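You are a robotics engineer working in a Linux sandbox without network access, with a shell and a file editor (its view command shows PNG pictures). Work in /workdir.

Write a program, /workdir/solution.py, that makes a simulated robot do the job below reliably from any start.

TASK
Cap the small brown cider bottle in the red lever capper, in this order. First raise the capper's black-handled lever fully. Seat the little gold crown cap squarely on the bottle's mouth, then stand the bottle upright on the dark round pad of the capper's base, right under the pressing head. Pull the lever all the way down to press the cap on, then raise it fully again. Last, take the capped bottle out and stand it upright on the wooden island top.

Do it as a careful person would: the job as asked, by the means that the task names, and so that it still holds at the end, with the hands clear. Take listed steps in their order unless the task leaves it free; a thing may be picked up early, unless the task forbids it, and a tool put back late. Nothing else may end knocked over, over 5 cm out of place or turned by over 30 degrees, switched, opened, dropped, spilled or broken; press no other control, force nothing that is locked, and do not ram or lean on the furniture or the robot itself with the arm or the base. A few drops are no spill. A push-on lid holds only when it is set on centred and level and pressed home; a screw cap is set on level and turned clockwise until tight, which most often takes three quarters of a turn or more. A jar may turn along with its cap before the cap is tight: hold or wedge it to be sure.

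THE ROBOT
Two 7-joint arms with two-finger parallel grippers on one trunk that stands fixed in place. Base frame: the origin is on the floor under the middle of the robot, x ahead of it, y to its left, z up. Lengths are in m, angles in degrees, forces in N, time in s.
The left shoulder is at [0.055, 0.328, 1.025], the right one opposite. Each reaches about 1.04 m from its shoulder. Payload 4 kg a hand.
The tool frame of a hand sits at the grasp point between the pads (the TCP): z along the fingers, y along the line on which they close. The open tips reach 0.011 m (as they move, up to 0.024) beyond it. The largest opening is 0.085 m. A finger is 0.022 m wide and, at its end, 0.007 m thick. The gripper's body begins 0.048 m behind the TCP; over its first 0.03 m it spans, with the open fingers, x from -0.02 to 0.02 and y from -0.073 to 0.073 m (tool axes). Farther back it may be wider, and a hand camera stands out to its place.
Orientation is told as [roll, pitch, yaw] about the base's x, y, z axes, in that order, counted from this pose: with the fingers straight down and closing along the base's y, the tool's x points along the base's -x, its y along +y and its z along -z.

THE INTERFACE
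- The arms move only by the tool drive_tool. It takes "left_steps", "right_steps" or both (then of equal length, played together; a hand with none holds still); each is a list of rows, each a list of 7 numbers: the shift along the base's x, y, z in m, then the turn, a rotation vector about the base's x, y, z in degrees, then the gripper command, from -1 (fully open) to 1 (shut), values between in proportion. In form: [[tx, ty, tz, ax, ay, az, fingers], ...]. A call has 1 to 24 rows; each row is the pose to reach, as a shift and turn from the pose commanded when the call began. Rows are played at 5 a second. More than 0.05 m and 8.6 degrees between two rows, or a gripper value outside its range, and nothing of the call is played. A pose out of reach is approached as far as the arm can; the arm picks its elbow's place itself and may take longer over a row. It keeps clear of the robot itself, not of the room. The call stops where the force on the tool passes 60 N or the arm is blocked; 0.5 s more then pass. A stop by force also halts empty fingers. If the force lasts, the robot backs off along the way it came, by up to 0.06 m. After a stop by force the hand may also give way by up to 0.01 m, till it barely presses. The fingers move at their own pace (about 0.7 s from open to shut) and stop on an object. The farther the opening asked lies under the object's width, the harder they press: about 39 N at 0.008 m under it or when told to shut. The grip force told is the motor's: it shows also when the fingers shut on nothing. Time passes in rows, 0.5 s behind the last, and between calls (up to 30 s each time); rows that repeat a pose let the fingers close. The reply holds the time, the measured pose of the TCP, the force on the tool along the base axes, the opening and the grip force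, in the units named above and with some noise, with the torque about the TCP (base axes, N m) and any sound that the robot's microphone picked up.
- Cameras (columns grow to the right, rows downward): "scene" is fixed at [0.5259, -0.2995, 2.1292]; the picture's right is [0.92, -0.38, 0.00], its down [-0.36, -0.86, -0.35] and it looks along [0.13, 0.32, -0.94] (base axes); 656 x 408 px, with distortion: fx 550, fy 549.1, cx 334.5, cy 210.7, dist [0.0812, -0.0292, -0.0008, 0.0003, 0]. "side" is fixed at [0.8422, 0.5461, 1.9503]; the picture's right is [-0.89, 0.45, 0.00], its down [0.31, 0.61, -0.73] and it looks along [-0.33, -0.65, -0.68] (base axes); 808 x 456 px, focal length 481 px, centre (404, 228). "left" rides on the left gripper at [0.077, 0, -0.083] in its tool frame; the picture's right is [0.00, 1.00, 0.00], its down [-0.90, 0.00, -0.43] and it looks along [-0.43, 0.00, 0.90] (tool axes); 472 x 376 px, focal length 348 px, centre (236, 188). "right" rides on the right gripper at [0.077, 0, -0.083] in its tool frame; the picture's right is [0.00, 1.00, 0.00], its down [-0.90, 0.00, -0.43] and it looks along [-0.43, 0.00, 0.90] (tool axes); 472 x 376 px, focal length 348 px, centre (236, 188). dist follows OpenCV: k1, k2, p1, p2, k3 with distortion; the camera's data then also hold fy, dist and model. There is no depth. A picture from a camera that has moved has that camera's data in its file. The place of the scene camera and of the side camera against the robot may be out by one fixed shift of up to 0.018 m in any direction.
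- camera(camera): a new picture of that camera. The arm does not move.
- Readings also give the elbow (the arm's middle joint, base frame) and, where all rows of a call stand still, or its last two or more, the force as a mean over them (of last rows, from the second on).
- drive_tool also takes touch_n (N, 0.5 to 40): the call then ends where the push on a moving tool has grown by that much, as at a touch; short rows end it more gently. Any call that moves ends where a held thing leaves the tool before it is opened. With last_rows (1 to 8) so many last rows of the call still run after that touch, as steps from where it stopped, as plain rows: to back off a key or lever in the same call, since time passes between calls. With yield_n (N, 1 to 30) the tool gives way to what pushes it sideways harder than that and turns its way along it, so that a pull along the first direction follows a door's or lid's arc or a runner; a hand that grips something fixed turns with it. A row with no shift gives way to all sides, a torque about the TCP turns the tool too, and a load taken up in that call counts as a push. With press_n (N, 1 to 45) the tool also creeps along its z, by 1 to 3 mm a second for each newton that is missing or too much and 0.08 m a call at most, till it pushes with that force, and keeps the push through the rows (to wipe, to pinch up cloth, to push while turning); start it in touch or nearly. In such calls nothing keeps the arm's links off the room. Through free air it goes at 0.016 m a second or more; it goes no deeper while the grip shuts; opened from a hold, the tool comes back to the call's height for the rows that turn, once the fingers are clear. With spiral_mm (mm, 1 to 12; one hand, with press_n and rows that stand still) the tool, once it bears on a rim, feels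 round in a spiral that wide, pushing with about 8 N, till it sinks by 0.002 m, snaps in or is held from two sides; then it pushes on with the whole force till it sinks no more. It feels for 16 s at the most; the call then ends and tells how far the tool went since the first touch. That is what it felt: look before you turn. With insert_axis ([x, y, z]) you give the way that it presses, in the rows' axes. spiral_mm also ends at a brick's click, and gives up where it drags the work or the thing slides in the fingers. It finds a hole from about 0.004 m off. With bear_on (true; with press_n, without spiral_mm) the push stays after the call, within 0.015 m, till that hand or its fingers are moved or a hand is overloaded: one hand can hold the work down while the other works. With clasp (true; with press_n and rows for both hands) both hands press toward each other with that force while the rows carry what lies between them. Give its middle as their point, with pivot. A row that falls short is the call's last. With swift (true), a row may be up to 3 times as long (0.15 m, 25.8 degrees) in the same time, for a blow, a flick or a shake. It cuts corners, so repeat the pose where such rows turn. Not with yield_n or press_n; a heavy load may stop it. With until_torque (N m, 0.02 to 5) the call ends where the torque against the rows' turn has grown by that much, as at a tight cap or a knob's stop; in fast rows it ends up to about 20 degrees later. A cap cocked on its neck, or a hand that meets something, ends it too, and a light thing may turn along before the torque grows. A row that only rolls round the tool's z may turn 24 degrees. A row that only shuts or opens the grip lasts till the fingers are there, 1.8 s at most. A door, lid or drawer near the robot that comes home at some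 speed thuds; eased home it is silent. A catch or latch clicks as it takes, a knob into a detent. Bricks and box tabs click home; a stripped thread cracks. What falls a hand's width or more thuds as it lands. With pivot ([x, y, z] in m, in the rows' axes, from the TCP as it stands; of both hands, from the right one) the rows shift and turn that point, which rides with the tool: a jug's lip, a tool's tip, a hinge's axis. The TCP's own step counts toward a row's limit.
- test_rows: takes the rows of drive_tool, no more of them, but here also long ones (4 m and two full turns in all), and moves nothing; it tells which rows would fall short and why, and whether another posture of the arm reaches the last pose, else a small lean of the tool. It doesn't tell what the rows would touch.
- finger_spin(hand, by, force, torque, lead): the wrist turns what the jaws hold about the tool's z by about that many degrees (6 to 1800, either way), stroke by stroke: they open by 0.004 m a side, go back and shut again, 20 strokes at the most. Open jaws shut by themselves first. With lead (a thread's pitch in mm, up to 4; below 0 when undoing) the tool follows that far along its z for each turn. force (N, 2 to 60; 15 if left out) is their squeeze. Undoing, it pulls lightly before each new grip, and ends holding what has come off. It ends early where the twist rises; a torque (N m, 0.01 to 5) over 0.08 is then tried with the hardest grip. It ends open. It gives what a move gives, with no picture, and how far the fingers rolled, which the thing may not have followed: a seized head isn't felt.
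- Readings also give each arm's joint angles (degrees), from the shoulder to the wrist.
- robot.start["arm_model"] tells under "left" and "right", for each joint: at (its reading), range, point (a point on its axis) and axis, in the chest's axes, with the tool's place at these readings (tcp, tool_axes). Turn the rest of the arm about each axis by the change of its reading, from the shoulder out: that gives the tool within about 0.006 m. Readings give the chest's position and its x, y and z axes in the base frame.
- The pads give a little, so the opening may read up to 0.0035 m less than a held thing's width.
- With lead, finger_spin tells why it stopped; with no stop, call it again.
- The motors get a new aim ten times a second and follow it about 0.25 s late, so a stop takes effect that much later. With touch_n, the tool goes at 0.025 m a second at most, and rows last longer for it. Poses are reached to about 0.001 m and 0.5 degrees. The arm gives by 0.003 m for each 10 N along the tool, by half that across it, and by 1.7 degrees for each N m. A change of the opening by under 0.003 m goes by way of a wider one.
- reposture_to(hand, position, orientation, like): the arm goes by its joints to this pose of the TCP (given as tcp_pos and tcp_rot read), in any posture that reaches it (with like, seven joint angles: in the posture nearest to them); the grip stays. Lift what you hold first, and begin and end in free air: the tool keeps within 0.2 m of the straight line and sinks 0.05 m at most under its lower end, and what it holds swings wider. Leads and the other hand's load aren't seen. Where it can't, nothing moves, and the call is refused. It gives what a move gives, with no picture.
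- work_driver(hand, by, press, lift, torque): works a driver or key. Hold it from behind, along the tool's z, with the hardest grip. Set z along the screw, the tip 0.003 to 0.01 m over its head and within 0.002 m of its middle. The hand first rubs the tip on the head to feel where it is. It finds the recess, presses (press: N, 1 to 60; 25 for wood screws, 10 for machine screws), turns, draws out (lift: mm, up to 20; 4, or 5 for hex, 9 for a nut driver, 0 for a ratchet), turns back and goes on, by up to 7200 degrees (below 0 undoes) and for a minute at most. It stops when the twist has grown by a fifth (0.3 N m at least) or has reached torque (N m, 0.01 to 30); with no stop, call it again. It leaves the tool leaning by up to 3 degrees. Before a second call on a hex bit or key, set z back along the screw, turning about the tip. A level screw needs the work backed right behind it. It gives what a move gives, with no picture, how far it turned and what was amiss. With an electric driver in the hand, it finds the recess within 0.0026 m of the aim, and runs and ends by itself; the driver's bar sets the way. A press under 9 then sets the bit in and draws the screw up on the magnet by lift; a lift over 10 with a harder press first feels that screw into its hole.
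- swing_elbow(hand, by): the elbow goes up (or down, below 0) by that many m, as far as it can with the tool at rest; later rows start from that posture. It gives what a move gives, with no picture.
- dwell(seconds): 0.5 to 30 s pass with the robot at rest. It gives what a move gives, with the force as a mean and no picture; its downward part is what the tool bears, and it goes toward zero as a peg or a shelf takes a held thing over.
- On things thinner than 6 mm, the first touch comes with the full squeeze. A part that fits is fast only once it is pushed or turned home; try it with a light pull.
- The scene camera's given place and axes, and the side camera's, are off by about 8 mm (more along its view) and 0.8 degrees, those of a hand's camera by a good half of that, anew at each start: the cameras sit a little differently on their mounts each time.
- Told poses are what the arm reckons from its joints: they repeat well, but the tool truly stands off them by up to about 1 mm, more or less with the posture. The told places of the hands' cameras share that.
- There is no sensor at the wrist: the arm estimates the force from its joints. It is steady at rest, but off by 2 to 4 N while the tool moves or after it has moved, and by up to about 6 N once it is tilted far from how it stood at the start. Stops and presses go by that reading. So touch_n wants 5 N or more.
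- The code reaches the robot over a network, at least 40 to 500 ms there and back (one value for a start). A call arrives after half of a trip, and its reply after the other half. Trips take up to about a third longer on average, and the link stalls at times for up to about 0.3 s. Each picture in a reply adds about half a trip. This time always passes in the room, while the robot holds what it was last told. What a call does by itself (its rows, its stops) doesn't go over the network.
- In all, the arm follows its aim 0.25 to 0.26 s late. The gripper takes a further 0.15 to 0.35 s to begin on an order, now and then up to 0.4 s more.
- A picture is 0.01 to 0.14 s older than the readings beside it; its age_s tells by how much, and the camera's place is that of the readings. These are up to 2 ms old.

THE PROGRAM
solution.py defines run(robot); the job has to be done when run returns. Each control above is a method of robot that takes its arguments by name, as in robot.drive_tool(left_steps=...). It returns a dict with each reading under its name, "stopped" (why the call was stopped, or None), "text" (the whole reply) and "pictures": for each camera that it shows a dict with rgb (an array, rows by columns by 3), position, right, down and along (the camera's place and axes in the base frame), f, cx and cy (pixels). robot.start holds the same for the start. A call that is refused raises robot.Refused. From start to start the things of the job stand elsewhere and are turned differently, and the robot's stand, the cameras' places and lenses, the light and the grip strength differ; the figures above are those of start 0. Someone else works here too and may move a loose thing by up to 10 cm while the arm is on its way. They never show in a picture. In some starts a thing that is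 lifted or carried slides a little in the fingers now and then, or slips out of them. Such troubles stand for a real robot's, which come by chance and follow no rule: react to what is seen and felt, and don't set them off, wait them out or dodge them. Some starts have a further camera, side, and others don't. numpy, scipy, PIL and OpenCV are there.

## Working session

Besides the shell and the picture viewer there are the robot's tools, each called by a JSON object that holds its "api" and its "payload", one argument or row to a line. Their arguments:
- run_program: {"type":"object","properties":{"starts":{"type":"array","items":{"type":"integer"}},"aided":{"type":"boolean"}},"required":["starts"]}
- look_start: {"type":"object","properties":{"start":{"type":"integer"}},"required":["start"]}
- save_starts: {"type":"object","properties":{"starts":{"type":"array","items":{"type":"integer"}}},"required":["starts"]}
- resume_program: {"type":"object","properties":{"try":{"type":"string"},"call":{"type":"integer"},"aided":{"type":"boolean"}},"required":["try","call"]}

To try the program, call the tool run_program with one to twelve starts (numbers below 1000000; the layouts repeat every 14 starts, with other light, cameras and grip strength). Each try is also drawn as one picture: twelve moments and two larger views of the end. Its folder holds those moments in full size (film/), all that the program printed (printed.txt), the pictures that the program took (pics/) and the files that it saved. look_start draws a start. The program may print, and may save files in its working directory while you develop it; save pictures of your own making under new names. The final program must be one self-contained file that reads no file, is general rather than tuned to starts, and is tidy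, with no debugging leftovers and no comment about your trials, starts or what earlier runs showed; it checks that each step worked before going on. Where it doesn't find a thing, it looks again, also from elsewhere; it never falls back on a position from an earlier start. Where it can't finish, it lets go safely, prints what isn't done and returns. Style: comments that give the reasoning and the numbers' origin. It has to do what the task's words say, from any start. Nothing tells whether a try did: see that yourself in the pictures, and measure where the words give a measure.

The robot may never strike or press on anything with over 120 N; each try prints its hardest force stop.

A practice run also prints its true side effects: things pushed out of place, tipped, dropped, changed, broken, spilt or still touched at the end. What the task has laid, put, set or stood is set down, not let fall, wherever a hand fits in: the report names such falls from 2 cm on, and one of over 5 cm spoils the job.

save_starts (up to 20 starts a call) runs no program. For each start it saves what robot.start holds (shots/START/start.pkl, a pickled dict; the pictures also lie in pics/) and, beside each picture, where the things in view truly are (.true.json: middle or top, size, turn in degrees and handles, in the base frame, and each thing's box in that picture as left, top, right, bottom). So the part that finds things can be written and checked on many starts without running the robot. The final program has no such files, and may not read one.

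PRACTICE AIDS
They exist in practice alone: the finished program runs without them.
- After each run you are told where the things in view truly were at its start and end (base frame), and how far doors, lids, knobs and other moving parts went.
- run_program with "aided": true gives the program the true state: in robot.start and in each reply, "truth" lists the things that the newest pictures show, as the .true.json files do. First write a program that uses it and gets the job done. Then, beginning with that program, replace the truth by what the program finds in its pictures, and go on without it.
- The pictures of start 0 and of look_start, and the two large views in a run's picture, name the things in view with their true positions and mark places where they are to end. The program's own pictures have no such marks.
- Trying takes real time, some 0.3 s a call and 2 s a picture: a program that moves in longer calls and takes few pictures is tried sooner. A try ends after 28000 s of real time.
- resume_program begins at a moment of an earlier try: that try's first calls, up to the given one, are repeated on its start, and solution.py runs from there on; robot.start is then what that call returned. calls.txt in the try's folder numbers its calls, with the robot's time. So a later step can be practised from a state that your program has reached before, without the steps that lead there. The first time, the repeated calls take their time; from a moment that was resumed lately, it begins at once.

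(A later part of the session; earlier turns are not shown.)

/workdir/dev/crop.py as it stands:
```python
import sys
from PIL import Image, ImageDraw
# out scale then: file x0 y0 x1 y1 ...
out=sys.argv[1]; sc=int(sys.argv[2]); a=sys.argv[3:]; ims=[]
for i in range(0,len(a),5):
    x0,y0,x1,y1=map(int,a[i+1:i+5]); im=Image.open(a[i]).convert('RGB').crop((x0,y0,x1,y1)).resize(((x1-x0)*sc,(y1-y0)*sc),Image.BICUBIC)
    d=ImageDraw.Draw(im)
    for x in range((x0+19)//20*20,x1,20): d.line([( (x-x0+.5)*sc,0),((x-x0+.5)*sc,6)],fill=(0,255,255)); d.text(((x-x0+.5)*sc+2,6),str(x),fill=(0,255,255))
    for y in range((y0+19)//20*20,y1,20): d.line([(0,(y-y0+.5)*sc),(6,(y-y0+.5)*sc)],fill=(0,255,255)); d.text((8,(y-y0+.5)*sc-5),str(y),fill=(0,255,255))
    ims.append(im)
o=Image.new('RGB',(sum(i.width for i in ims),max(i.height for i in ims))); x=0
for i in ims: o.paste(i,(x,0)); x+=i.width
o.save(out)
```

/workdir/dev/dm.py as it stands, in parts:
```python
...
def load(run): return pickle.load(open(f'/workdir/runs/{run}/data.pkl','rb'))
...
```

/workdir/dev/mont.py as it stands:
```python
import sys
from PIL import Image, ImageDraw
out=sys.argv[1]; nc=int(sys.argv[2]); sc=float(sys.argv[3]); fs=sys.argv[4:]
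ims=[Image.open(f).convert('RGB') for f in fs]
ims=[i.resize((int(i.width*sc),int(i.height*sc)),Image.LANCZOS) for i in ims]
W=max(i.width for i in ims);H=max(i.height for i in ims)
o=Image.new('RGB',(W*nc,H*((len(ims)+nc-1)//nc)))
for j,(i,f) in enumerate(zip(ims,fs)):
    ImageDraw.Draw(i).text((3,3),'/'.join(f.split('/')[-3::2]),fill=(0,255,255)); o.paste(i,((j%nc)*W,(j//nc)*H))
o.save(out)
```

View /tmp/s1.png

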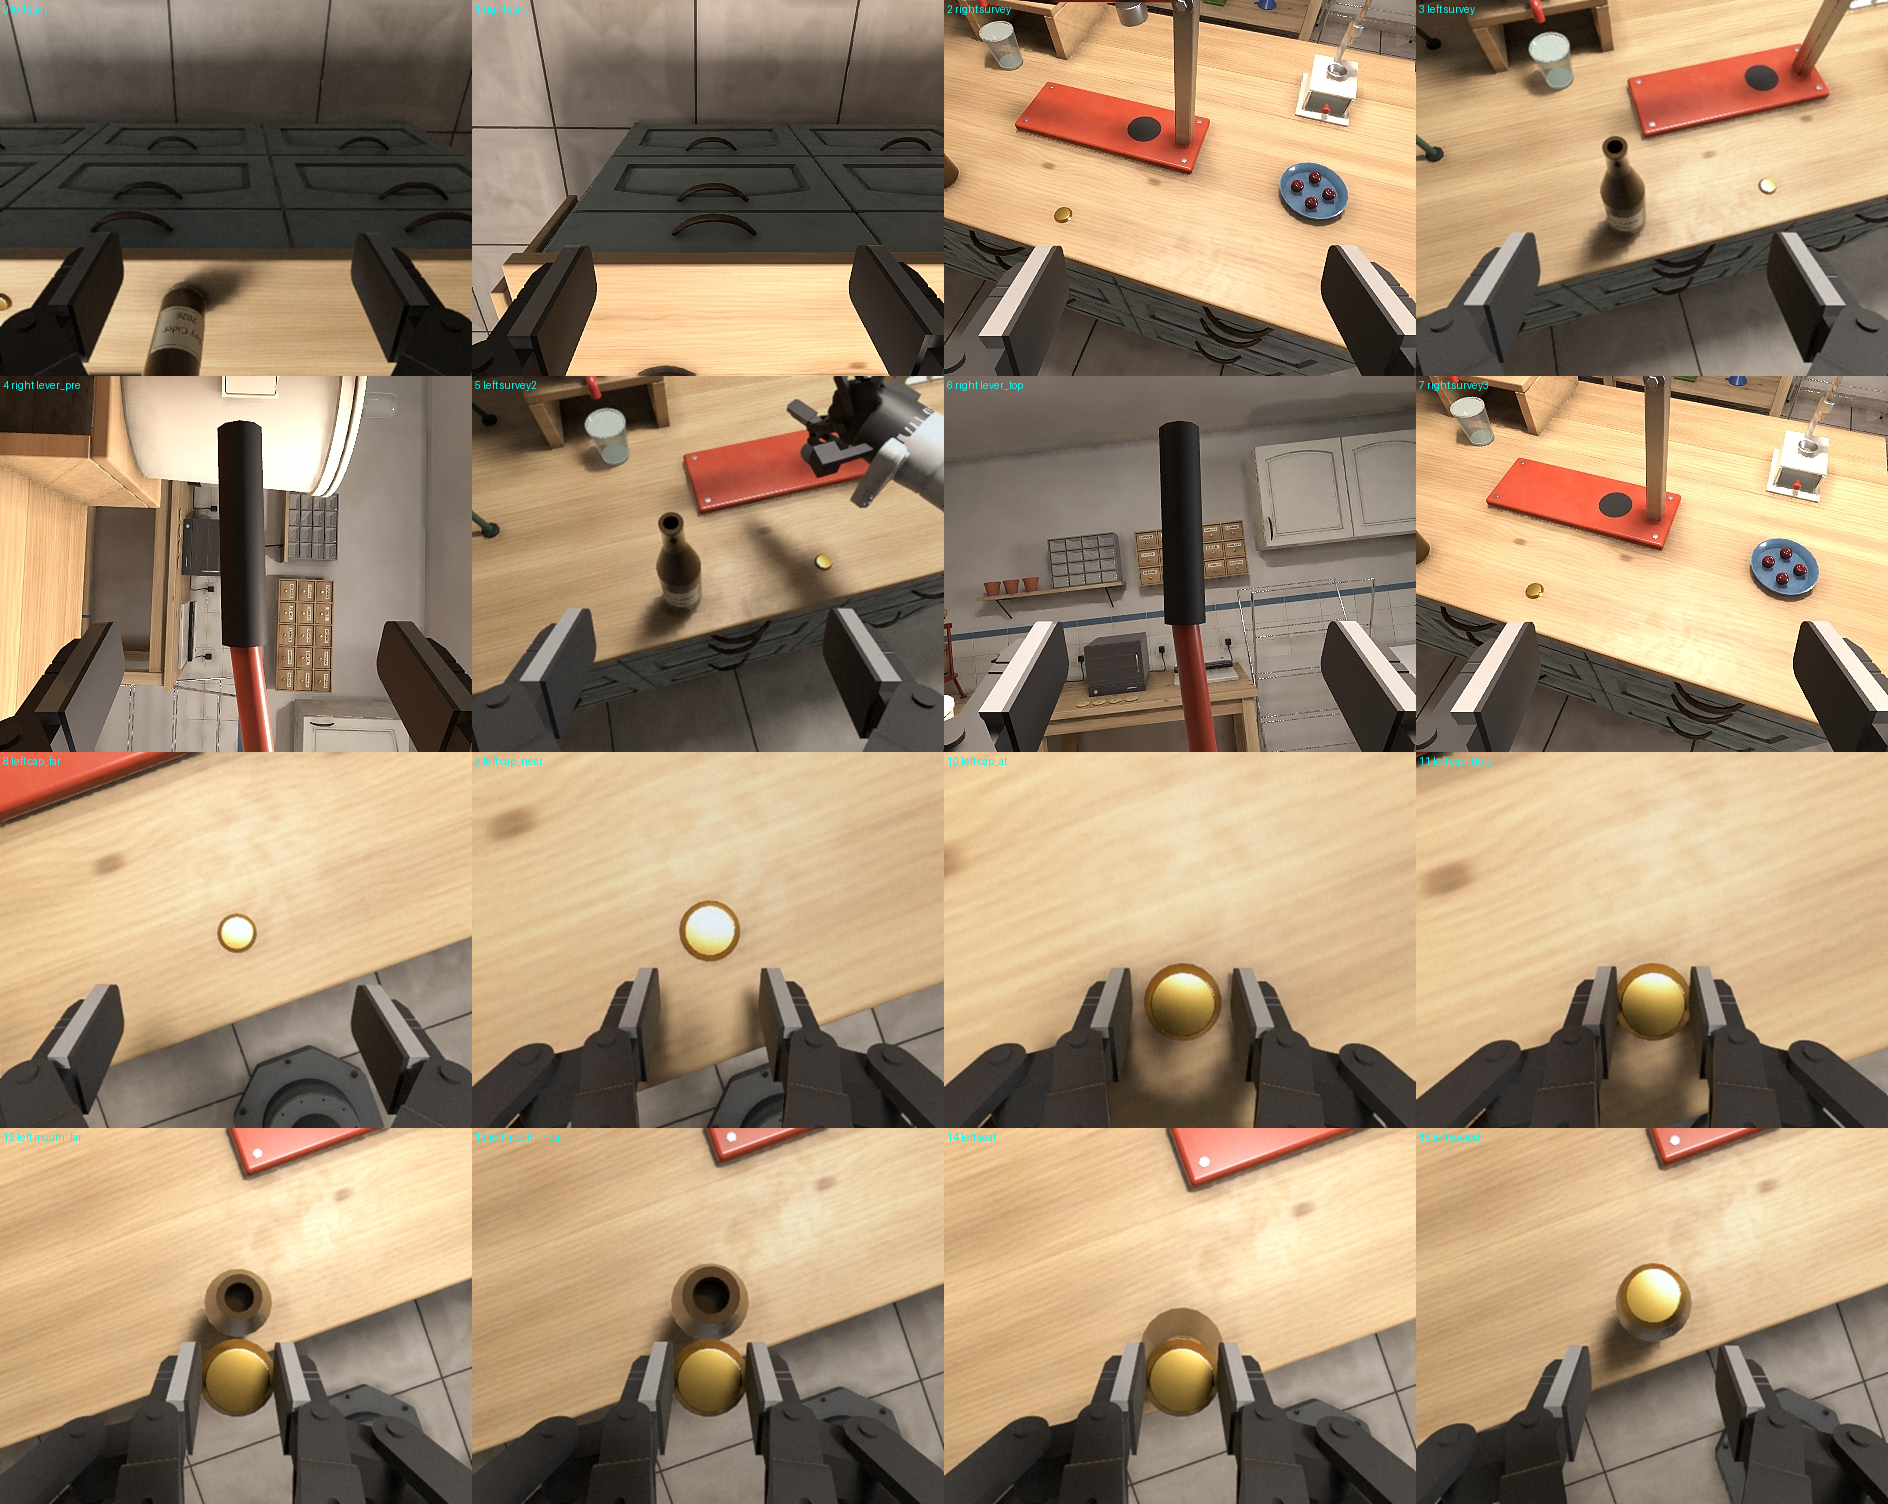

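View /tmp/s2.png

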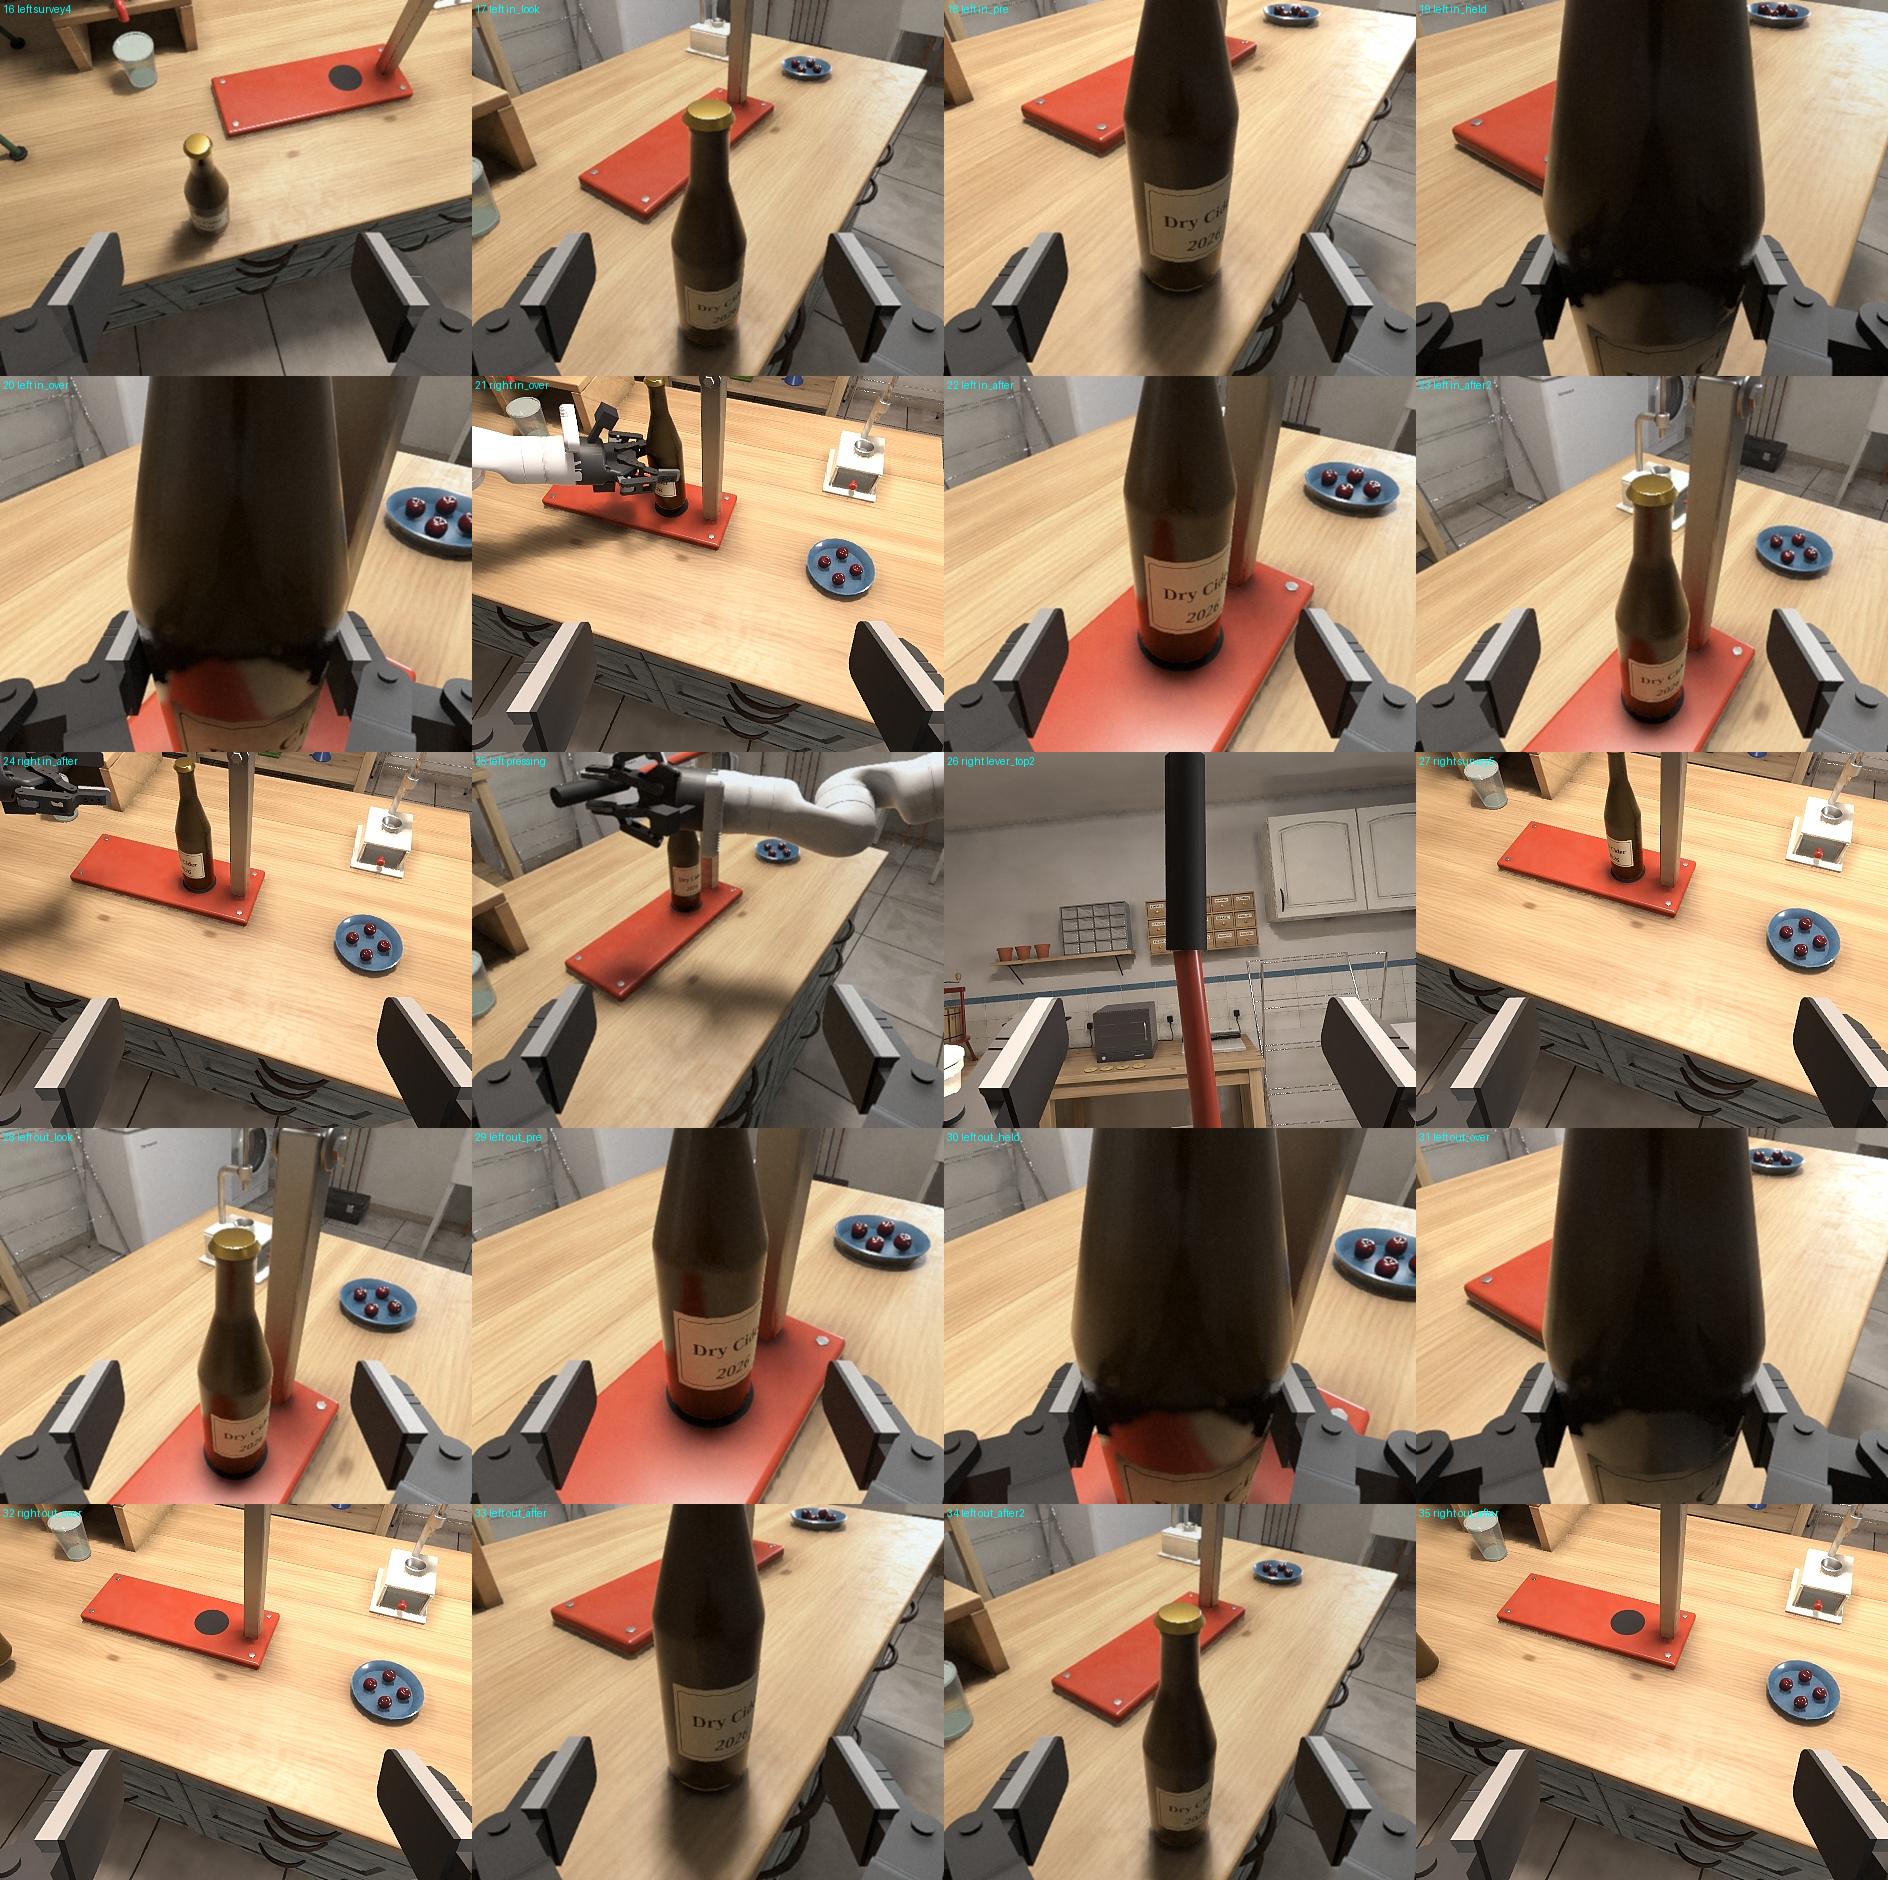

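```bash
cd /workdir; cat tab.py; python tab.py | head -40; python - <<'E'
import json,glob
t=json.load(open('shots/0/pics/000_scene.true.json'))
t=t if isinstance(t,list) else t.get('things',t)
for x in t: print(x)
import pickle
s=pickle.load(open('shots/0/start.pkl','rb')); print(s.keys()); print(s['arm_model']['right'])
E
```

```text
import json,pickle,glob,sys
import numpy as np
for s in range(int(sys.argv[1]),int(sys.argv[2])):
    st=pickle.load(open(f'shots/{s}/start.pkl','rb'))
    th={}
    for f in glob.glob(f'shots/{s}/pics/*.true.json'):
        for t in json.load(open(f))['things']: th[t['name']]=t
    L=th.get('bottle capper lever',{});
    print(s,'piv',L.get('pivot'),'ax',L.get('axis'),'now',L.get('now'),'h',L.get('handles'),'pad',th.get('bottle capper bottle stand',{}).get('top'),'cap',th.get('crown cap',{}).get('centre'),th.get('crown cap',{}).get('tilt'),'bot',th.get('small cider bottle',{}).get('centre'),th.get('small cider bottle',{}).get('size'),'isl',th.get('bottling island',{}).get('top'),th.get('bottling island',{}).get('yaw'))
    p=st['pictures']['scene']
    print('    ',list(st['pictures']),p['position'],p['along'],p['rgb'].shape,p['f'],st['left_tcp_pos'],st['right_tcp_pos'],st['chest position'], [n for n in th if n not in ('bottle capper lever','crown cap','small cider bottle','small cider bottle mouth','bottle capper bottle stand','bottling island')])
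{'name': 'bottle capper lever', 'centre': [0.77, -0.033, 1.13], 'handles': [[0.77, 0.068, 1.123]], 'moves': 'turns', 'axis': [-1.0, 0.0, 0.0], 'pivot': [0.77, -0.195, 1.16], 'now': 10.0, 'shut_open': [-88.0, 10.0], 'box': [359, 148, 438, 283]}
{'name': 'crown cap', 'centre': [0.599, -0.027, 0.863], 'size': [0.031, 0.029, 0.006], 'yaw': -116.0, 'tilt': 0, 'foot_top_z': [0.86, 0.866], 'box': [310, 271, 324, 285]}
{'name': 'small cider bottle mouth', 'top': [0.606, 0.166, 1.1], 'size': [0.036, 0.036], 'yaw': 10.0}
{'name': 'small cider bottle', 'centre': [0.606, 0.166, 0.98], 'size': [0.062, 0.062, 0.24], 'yaw': 10.0, 'tilt': 0, 'foot_top_z': [0.86, 1.1], 'box': [271, 159, 302, 216]}
{'name': 'bottle capper bottle stand', 'top': [0.77, -0.11, 0.88], 'size': [0.07, 0.07], 'yaw': -180.0}
{'name': 'bottling island', 'top': [0.6, 0.0, 0.86], 'size': [1.2, 0.13], 'yaw': 90.0}
dict_keys(['stopped', 'text', 't', 'left_tcp_pos', 'left_tcp_rot', 'left_wrist_force', 'left_torque', 'left_width', 'left_gripper_force', 'left_joint angles', 'left_elbow', 'right_tcp_pos', 'right_tcp_rot', 'right_wrist_force', 'right_torque', 'right_width', 'right_gripper_force', 'right_joint angles', 'right_elbow', 'chest position', 'chest axes', 'pictures', 'arm_model'])
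{'at': [-109.71, -22.0, -76.31, 89.86, -21.51, 95.16, -147.55], 'range': [[-175.0, 175.0], [-126.0, 126.0], [-175.0, 175.0], [2.0, 145.0], [-175.0, 175.0], [-117.0, 117.0], [-175.0, 175.0]], 'point': [[0.06, -0.33, -0.1284], [0.0549, -0.3282, 0.0], [0.0755, -0.2518, 0.1951], [0.1055, -0.1728, 0.3878], [0.2841, -0.279, 0.4044], [0.3733, -0.3354, 0.4141], [0.3736, -0.3352, 0.2466]], 'axis': [[0.0, 0.0, 1.0], [0.9414, -0.3373, 0.0], [-0.1264, -0.3527, -0.9272], [0.5267, 0.7682, -0.364], [-0.8409, 0.5334, -0.091], [0.5356, 0.8445, 0.0012], [-0.0015, -0.0005, 1.0]], 'slides': [False, False, False, False, False, False, False], 'tcp': [0.3738, -0.3351, 0.1046], 'tool_axes': [[-1.0, -0.0011, -0.0015], [-0.0011, 1.0, 0.0005], [0.0015, 0.0005, -1.0]]}Traceback (most recent call last):
  File "/workdir/tab.py", line 3, in <module>
    for s in range(int(sys.argv[1]),int(sys.argv[2])):
                       ~~~~~~~~^^^
IndexError: list index out of range
```

```bash
cd /workdir; python dev/mont.py /tmp/m.png 4 0.72 shots/{0,1,2,3,4,5,6,7,8,9,10,11,12,13,14,15}/pics/000_scene.png; cat runs/011_start7/printed.txt | cut -c1-230 | head -50
```

```text
repo t 9.2 right [0.4603, -0.27, 1.2997] [-0.3, 58.0, -162.1] F [-0.8, 1.3, 0.0] T [0.16, -0.31, -0.19] w 0.0853 0.0 J [18, -24, 13, 103, -11, 44, 19] err [ 0.3  0.  -0.3]
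repo t 18.5 left [0.4702, 0.27, 1.2999] [0.0, 50.0, 165.1] F [1.1, -0.5, 1.8] T [0.5, 0.25, -0.08] w 0.0853 0.1 J [16, -18, 10, 94, -5, 54, 10] err [ 0.2  0.  -0.1]
survey [('lever', [0.862, 0.017, 1.13], 10.0), ('n cap', [0.644, 0.012, 0.863], 0), ('ottle', [0.645, 0.265, 0.98], 0)] 0.0853
pre t 25.1 right [0.7883, 0.0639, 1.1264] [89.0, -1.8, -62.1] F [-1.5, 1.5, 0.2] T [0.29, -0.23, -0.08] w 0.0853 0.0 J [45, 44, 28, 90, 6, -41, 68] err [-0.4  0.3 -0.2]
top t 35.3 right [0.859, -0.1458, 1.4091] [-166.6, 61.2, 11.9] F [-2.5, 3.9, -1.1] T [0.28, -0.19, -0.15] w 0.0292 1.7 J [24, 38, 7, 68, -29, -49, 20] err [-0.4  1.2  0.5]
RS t 45.0 right [0.4598, -0.2701, 1.3006] [0.0, 58.0, -162.1] F [-1.3, 1.4, 0.0] T [0.11, -0.19, -0.01] w 0.0853 0.0 J [32, -25, 19, 104, 3, 43, 6] err [-0.2 -0.1  0.6]
raised [('lever', [0.862, -0.138, 1.325], -88.0), ('n cap', [0.644, 0.012, 0.863], 0), ('ottle', [0.645, 0.265, 0.98], 0)] 0.0853
table t 54.4 left [0.6415, 0.013, 0.8849] [0.0, 25.2, 159.9] F [-0.3, 1.6, 6.7] T [0.03, 0.27, -0.15] w 0.04 0.4 J [26, 41, -8, 84, 19, 32, -25] err [ 0.3 -0.   4.2]
gripped t 57.1 left [0.6412, 0.0131, 0.886] [-0.1, 25.0, 159.9] F [0.8, -0.4, -1.6] T [0.13, 0.08, -0.01] w 0.03 31.1 J [26, 41, -8, 84, 19, 32, -25] err [0.  0.1 0.1]
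cap lifted [('lever', [0.862, -0.138, 1.325], -88.0), ('n cap', [0.645, 0.013, 0.894], 1), ('ottle', [0.645, 0.265, 0.98], 0)] 0.03
carried [('lever', [0.862, -0.138, 1.325], -88.0), ('n cap', [0.612, 0.278, 1.164], 1), ('ottle', [0.645, 0.265, 0.98], 0)] 0.03
seat t 68.2 left [0.6422, 0.2663, 1.1261] [-0.1, 25.2, 159.9] F [1.9, -0.9, 4.9] T [0.44, 0.51, 0.0] w 0.03 30.8 J [-6, 21, -12, 72, -2, 63, 16] err [0.  0.3 2.2]
seated [('lever', [0.862, -0.138, 1.325], -88.0), ('n cap', [0.645, 0.266, 1.103], 0), ('ottle', [0.645, 0.265, 0.98], 0)] 0.0497
in t 85.5 left [0.5894, 0.3435, 0.9802] [-0.1, 74.9, 124.9] F [3.7, -1.0, 3.7] T [0.92, 0.53, -0.42] w 0.0853 0.2 J [100, -78, 99, 109, 1, 27, 87] err [-0.2 -0.6 -0.7]
in over [('lever', [0.862, -0.138, 1.325], -88.0), ('n cap', [0.862, -0.059, 1.138], 0), ('ottle', [0.862, -0.06, 1.015], 0)] 0.0616
down t 102.1 left [0.8603, -0.0568, 0.9762] [-0.1, 74.9, 124.9] F [3.5, -1.5, 3.4] T [0.82, 0.38, -0.07] w 0.0616 39.7 J [168, -79, 111, 60, -3, 12, 75] err [0.5 0.  3.2]
in done [('lever', [0.862, -0.138, 1.325], -88.0), ('n cap', [0.863, -0.059, 1.123], 0), ('ottle', [0.863, -0.06, 1.0], 0)] 0.0848
STOP stopped in row 10 (right hand): the force on the tool changed by as much as was asked; the commanded pose now lies on the row's line, as far along as the tool got
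touch t 127.8 right [0.8593, 0.1029, 1.1563] [91.7, 2.4, -61.9] F [-0.7, 1.4, 3.2] T [0.34, -0.05, -0.16] w 0.0297 0.9 J [40, 51, 25, 69, 6, -30, 64] err [0. 0. 0.]
press t 130.5 right [0.8596, 0.1033, 1.1502] [93.2, 2.2, -61.7] F [2.1, 2.1, 20.2] T [0.53, -0.26, -0.12] w 0.0321 9.0 J [41, 53, 25, 69, 4, -33, 64] err [ 0.3  0.4 -6.1]
press [('lever', [0.862, 0.02, 1.151], 2.8), ('n cap', [0.863, -0.06, 1.121], 2), ('ottle', [0.863, -0.06, 1.0], 0)] 0.0848
top t 137.2 right [0.8587, -0.1445, 1.3821] [-169.2, 61.9, 11.3] F [-1.9, 4.4, -2.9] T [0.25, -0.45, 0.01] w 0.03 1.6 J [22, 39, 4, 72, -24, -52, 17] err [ -0.7   2.5 -26.5]
RS t 146.2 right [0.4601, -0.2686, 1.2737] [-1.7, 57.9, -161.1] F [-1.3, 0.5, 1.4] T [0.03, -0.2, 0.19] w 0.0853 0.0 J [53, -31, 29, 108, 21, 41, -8] err [  0.1   1.4 -26.3]
raised [('lever', [0.862, -0.138, 1.325], -88.0), ('n cap', [0.863, -0.059, 1.123], 0), ('ottle', [0.863, -0.06, 1.0], 0)] 0.0848
out t 151.3 left [0.8073, 0.0189, 1.0015] [-0.2, 75.0, 124.7] F [2.0, -0.5, 3.2] T [0.77, 0.42, -0.14] w 0.0848 0.1 J [154, -74, 107, 78, -2, 8, 74] err [-0.3 -0.2  0.6]
out over [('lever', [0.862, -0.138, 1.325], -88.0), ('n cap', [0.645, 0.266, 1.138], 0), ('ottle', [0.645, 0.265, 1.015], 0)] 0.0616
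down t 168.2 left [0.6432, 0.2682, 0.9559] [-0.2, 74.9, 124.8] F [5.1, -0.8, 7.1] T [0.99, 0.67, -0.39] w 0.0616 39.1 J [113, -81, 100, 108, 5, 16, 83] err [0.4 0.  2.9]
out done [('lever', [0.862, -0.138, 1.325], -88.0), ('n cap', [0.645, 0.266, 1.103], 0), ('ottle', [0.646, 0.265, 0.98], 0)] 0.0848
```

View /tmp/m.png

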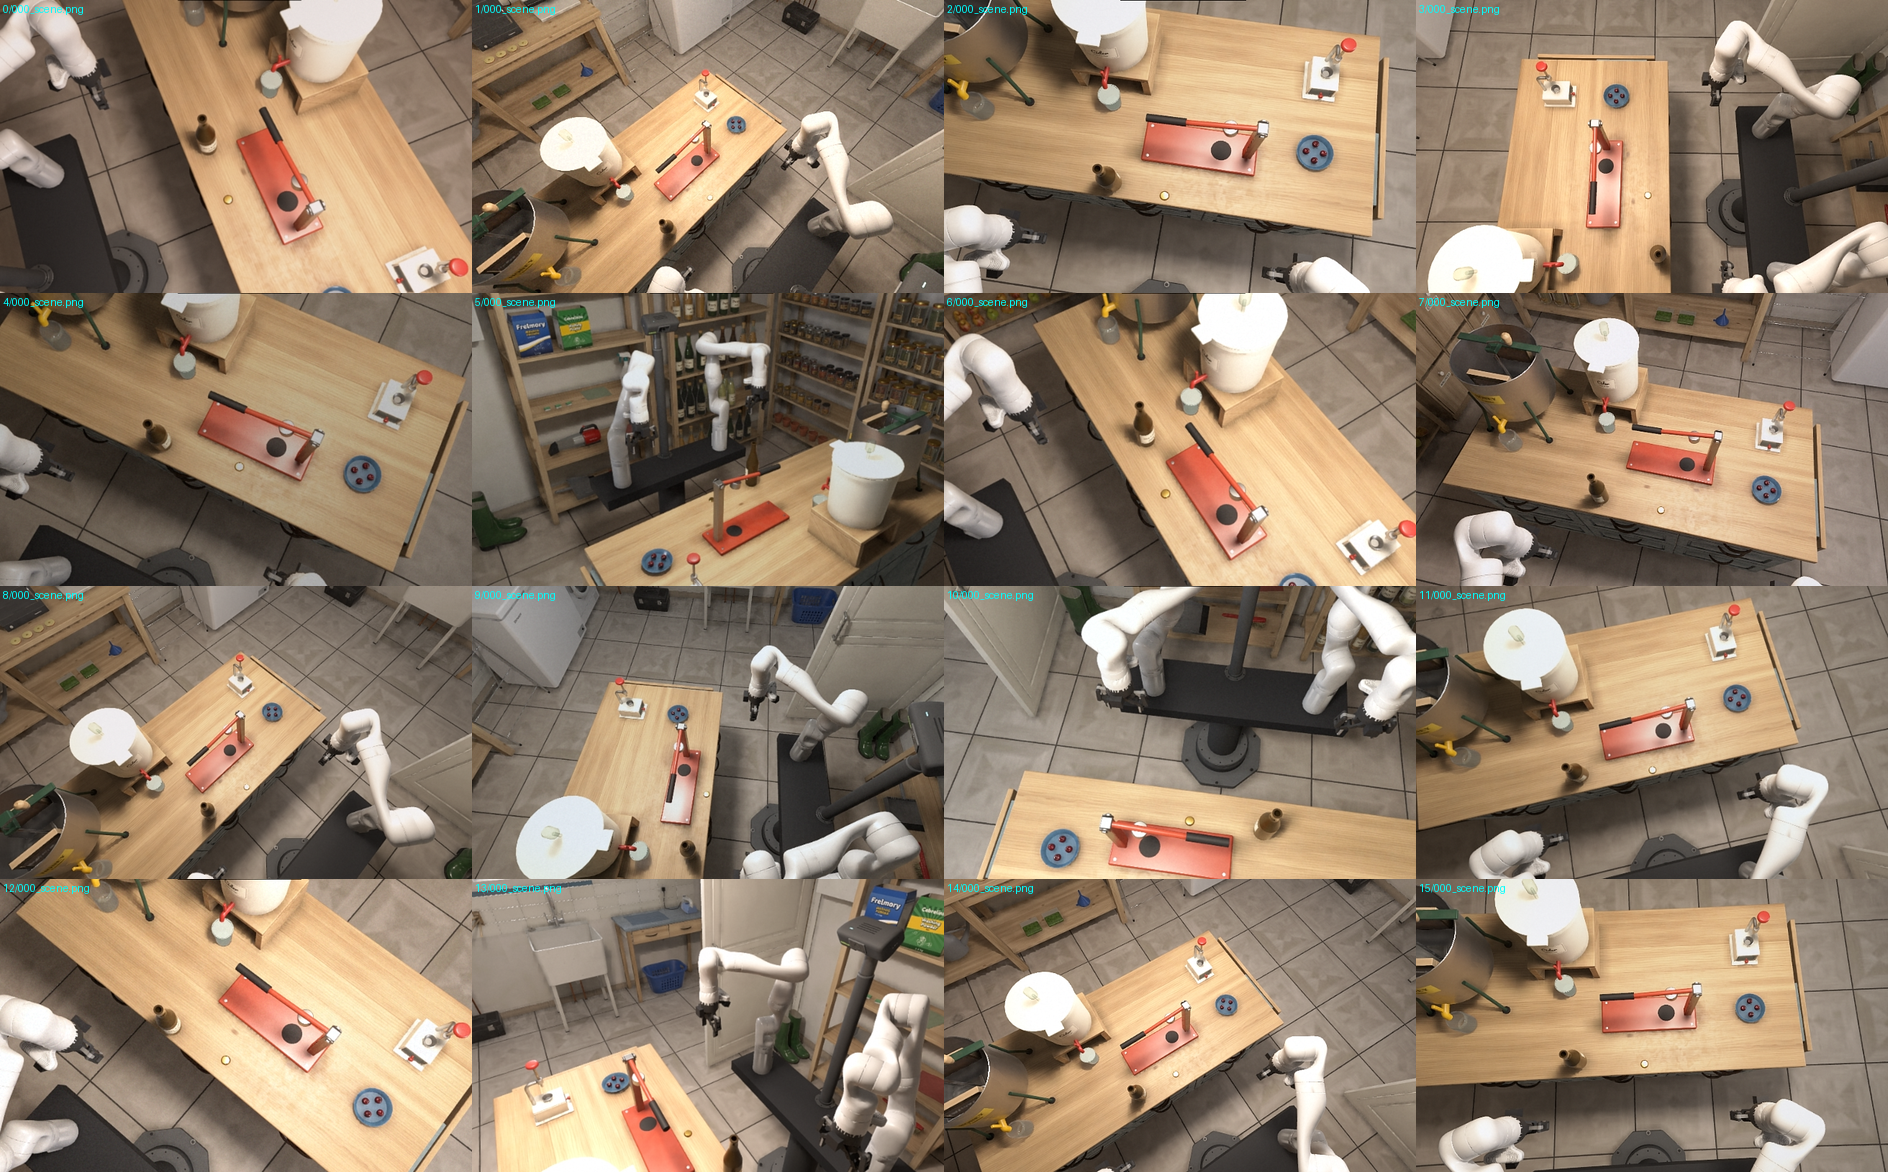

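```bash
cd /workdir; python - <<'E'
import json,glob,pickle,numpy as np
for s in range(20):
    th={}
    for f in glob.glob(f'shots/{s}/pics/*.true.json'):
        for t in json.load(open(f))['things']: th[t['name']]=t
    st=pickle.load(open(f'shots/{s}/start.pkl','rb'))
    g=lambda n,k:th.get(n,{}).get(k)
    print(s,g('bottle capper lever','pivot'),g('crown cap','centre'),g('small cider bottle','centre'),g('bottling island','top'),g('bottling island','size'),[ (round(st['pictures'][h]['f'],1),st['pictures'][h]['rgb'].shape[:2],st['pictures'][h]['cx'],st['pictures'][h]['cy']) for h in ('left','right')])
print(st['pictures']['left'].keys())
E
python dev/crop.py /tmp/c.png 6 runs/011_start7/pics/$(ls runs/011_start7/pics | grep right.png | sed -n 2p) 0 230 140 376  runs/011_start7/pics/$(ls runs/011_start7/pics | grep left.png | sed -n 4p) 0 220 140 376; ls runs/011_start7/pics | head -12
```

```text
0 [0.77, -0.195, 1.16] [0.599, -0.027, 0.863] [0.606, 0.166, 0.98] [0.6, 0.0, 0.86] [1.2, 0.13] [(347.5, (376, 472), 236.0, 188.0), (347.5, (376, 472), 236.0, 188.0)]
1 [0.765, -0.195, 1.16] [0.564, -0.013, 0.863] [0.587, 0.242, 0.98] [0.6, 0.0, 0.86] [1.2, 0.13] [(347.5, (376, 472), 236.0, 188.0), (347.5, (376, 472), 236.0, 188.0)]
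2 [0.73, -0.229, 1.16] [0.555, 0.019, 0.863] [0.572, 0.194, 0.98] [0.6, 0.0, 0.86] [1.2, 0.13] [(347.5, (376, 472), 236.0, 188.0), (347.5, (376, 472), 236.0, 188.0)]
3 [0.802, -0.195, 1.16] [0.619, 0.015, 0.863] [0.578, 0.247, 0.98] [0.6, 0.0, 0.86] [1.2, 0.13] [(347.5, (376, 472), 236.0, 188.0), (347.5, (376, 472), 236.0, 188.0)]
4 [0.73, -0.247, 1.16] [0.621, -0.078, 0.863] [0.585, 0.186, 0.98] [0.6, 0.0, 0.86] [1.2, 0.13] [(347.5, (376, 472), 236.0, 188.0), (347.5, (376, 472), 236.0, 188.0)]
5 [0.818, -0.245, 1.16] [0.577, -0.102, 0.863] [0.589, 0.131, 0.98] [0.6, -0.05, 0.86] [1.2, 0.13] [(347.5, (376, 472), 236.0, 188.0), (347.5, (376, 472), 236.0, 188.0)]
6 [0.73, -0.186, 1.16] [0.605, 0.065, 0.863] [0.65, 0.266, 0.98] [0.6, 0.05, 0.86] [1.2, 0.13] [(347.5, (376, 472), 236.0, 188.0), (347.5, (376, 472), 236.0, 188.0)]
7 [0.862, -0.145, 1.16] [0.644, 0.012, 0.863] [0.645, 0.265, 0.98] [0.65, 0.05, 0.86] [1.2, 0.13] [(347.5, (376, 472), 236.0, 188.0), (347.5, (376, 472), 236.0, 188.0)]
8 [0.767, -0.195, 1.16] [0.564, -0.035, 0.863] [0.596, 0.182, 0.98] [0.6, 0.0, 0.86] [1.2, 0.13] [(347.5, (376, 472), 236.0, 188.0), (347.5, (376, 472), 236.0, 188.0)]
9 [0.678, -0.195, 1.16] [0.552, -0.003, 0.863] [0.595, 0.257, 0.98] [0.6, 0.0, 0.86] [1.2, 0.13] [(347.5, (376, 472), 236.0, 188.0), (347.5, (376, 472), 236.0, 188.0)]
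10 [0.73, -0.307, 1.16] [0.63, -0.107, 0.863] [0.631, 0.13, 0.98] [0.6, -0.05, 0.86] [1.2, 0.13] [(347.5, (376, 472), 236.0, 188.0), (347.5, (376, 472), 236.0, 188.0)]
11 [0.697, -0.195, 1.16] [0.548, -0.03, 0.863] [0.593, 0.256, 0.98] [0.6, 0.0, 0.86] [1.2, 0.13] [(347.5, (376, 472), 236.0, 188.0), (347.5, (376, 472), 236.0, 188.0)]
12 [0.794, -0.145, 1.16] [0.59, 0.053, 0.863] [0.565, 0.261, 0.98] [0.6, 0.05, 0.86] [1.2, 0.13] [(347.5, (376, 472), 236.0, 188.0), (347.5, (376, 472), 236.0, 188.0)]
13 [0.73, -0.297, 1.16] [0.612, -0.103, 0.863] [0.569, 0.135, 0.98] [0.6, -0.05, 0.86] [1.2, 0.13] [(347.5, (376, 472), 236.0, 188.0), (347.5, (376, 472), 236.0, 188.0)]
14 [0.77, -0.195, 1.16] [0.599, -0.027, 0.863] [0.606, 0.166, 0.98] [0.6, 0.0, 0.86] [1.2, 0.13] [(347.5, (376, 472), 236.0, 188.0), (347.5, (376, 472), 236.0, 188.0)]
15 [0.765, -0.195, 1.16] [0.564, -0.013, 0.863] [0.587, 0.242, 0.98] [0.6, 0.0, 0.86] [1.2, 0.13] [(347.5, (376, 472), 236.0, 188.0), (347.5, (376, 472), 236.0, 188.0)]
16 [0.73, -0.229, 1.16] [0.555, 0.019, 0.863] [0.572, 0.194, 0.98] [0.6, 0.0, 0.86] [1.2, 0.13] [(347.5, (376, 472), 236.0, 188.0), (347.5, (376, 472), 236.0, 188.0)]
17 [0.802, -0.195, 1.16] [0.619, 0.015, 0.863] [0.578, 0.247, 0.98] [0.6, 0.0, 0.86] [1.2, 0.13] [(347.5, (376, 472), 236.0, 188.0), (347.5, (376, 472), 236.0, 188.0)]
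18 [0.73, -0.247, 1.16] [0.621, -0.078, 0.863] [0.585, 0.186, 0.98] [0.6, 0.0, 0.86] [1.2, 0.13] [(347.5, (376, 472), 236.0, 188.0), (347.5, (376, 472), 236.0, 188.0)]
19 [0.818, -0.245, 1.16] [0.577, -0.102, 0.863] [0.589, 0.131, 0.98] [0.6, -0.05, 0.86] [1.2, 0.13] [(347.5, (376, 472), 236.0, 188.0), (347.5, (376, 472), 236.0, 188.0)]
dict_keys(['position', 'right', 'down', 'along', 'f', 'cx', 'cy', 'age_s', 'rgb'])
000_left.json
000_left.png
000_right.json
000_right.png
000_scene.json
000_scene.png
000_side.json
000_side.png
005_right.json
005_right.png
006_left.json
006_left.png
```

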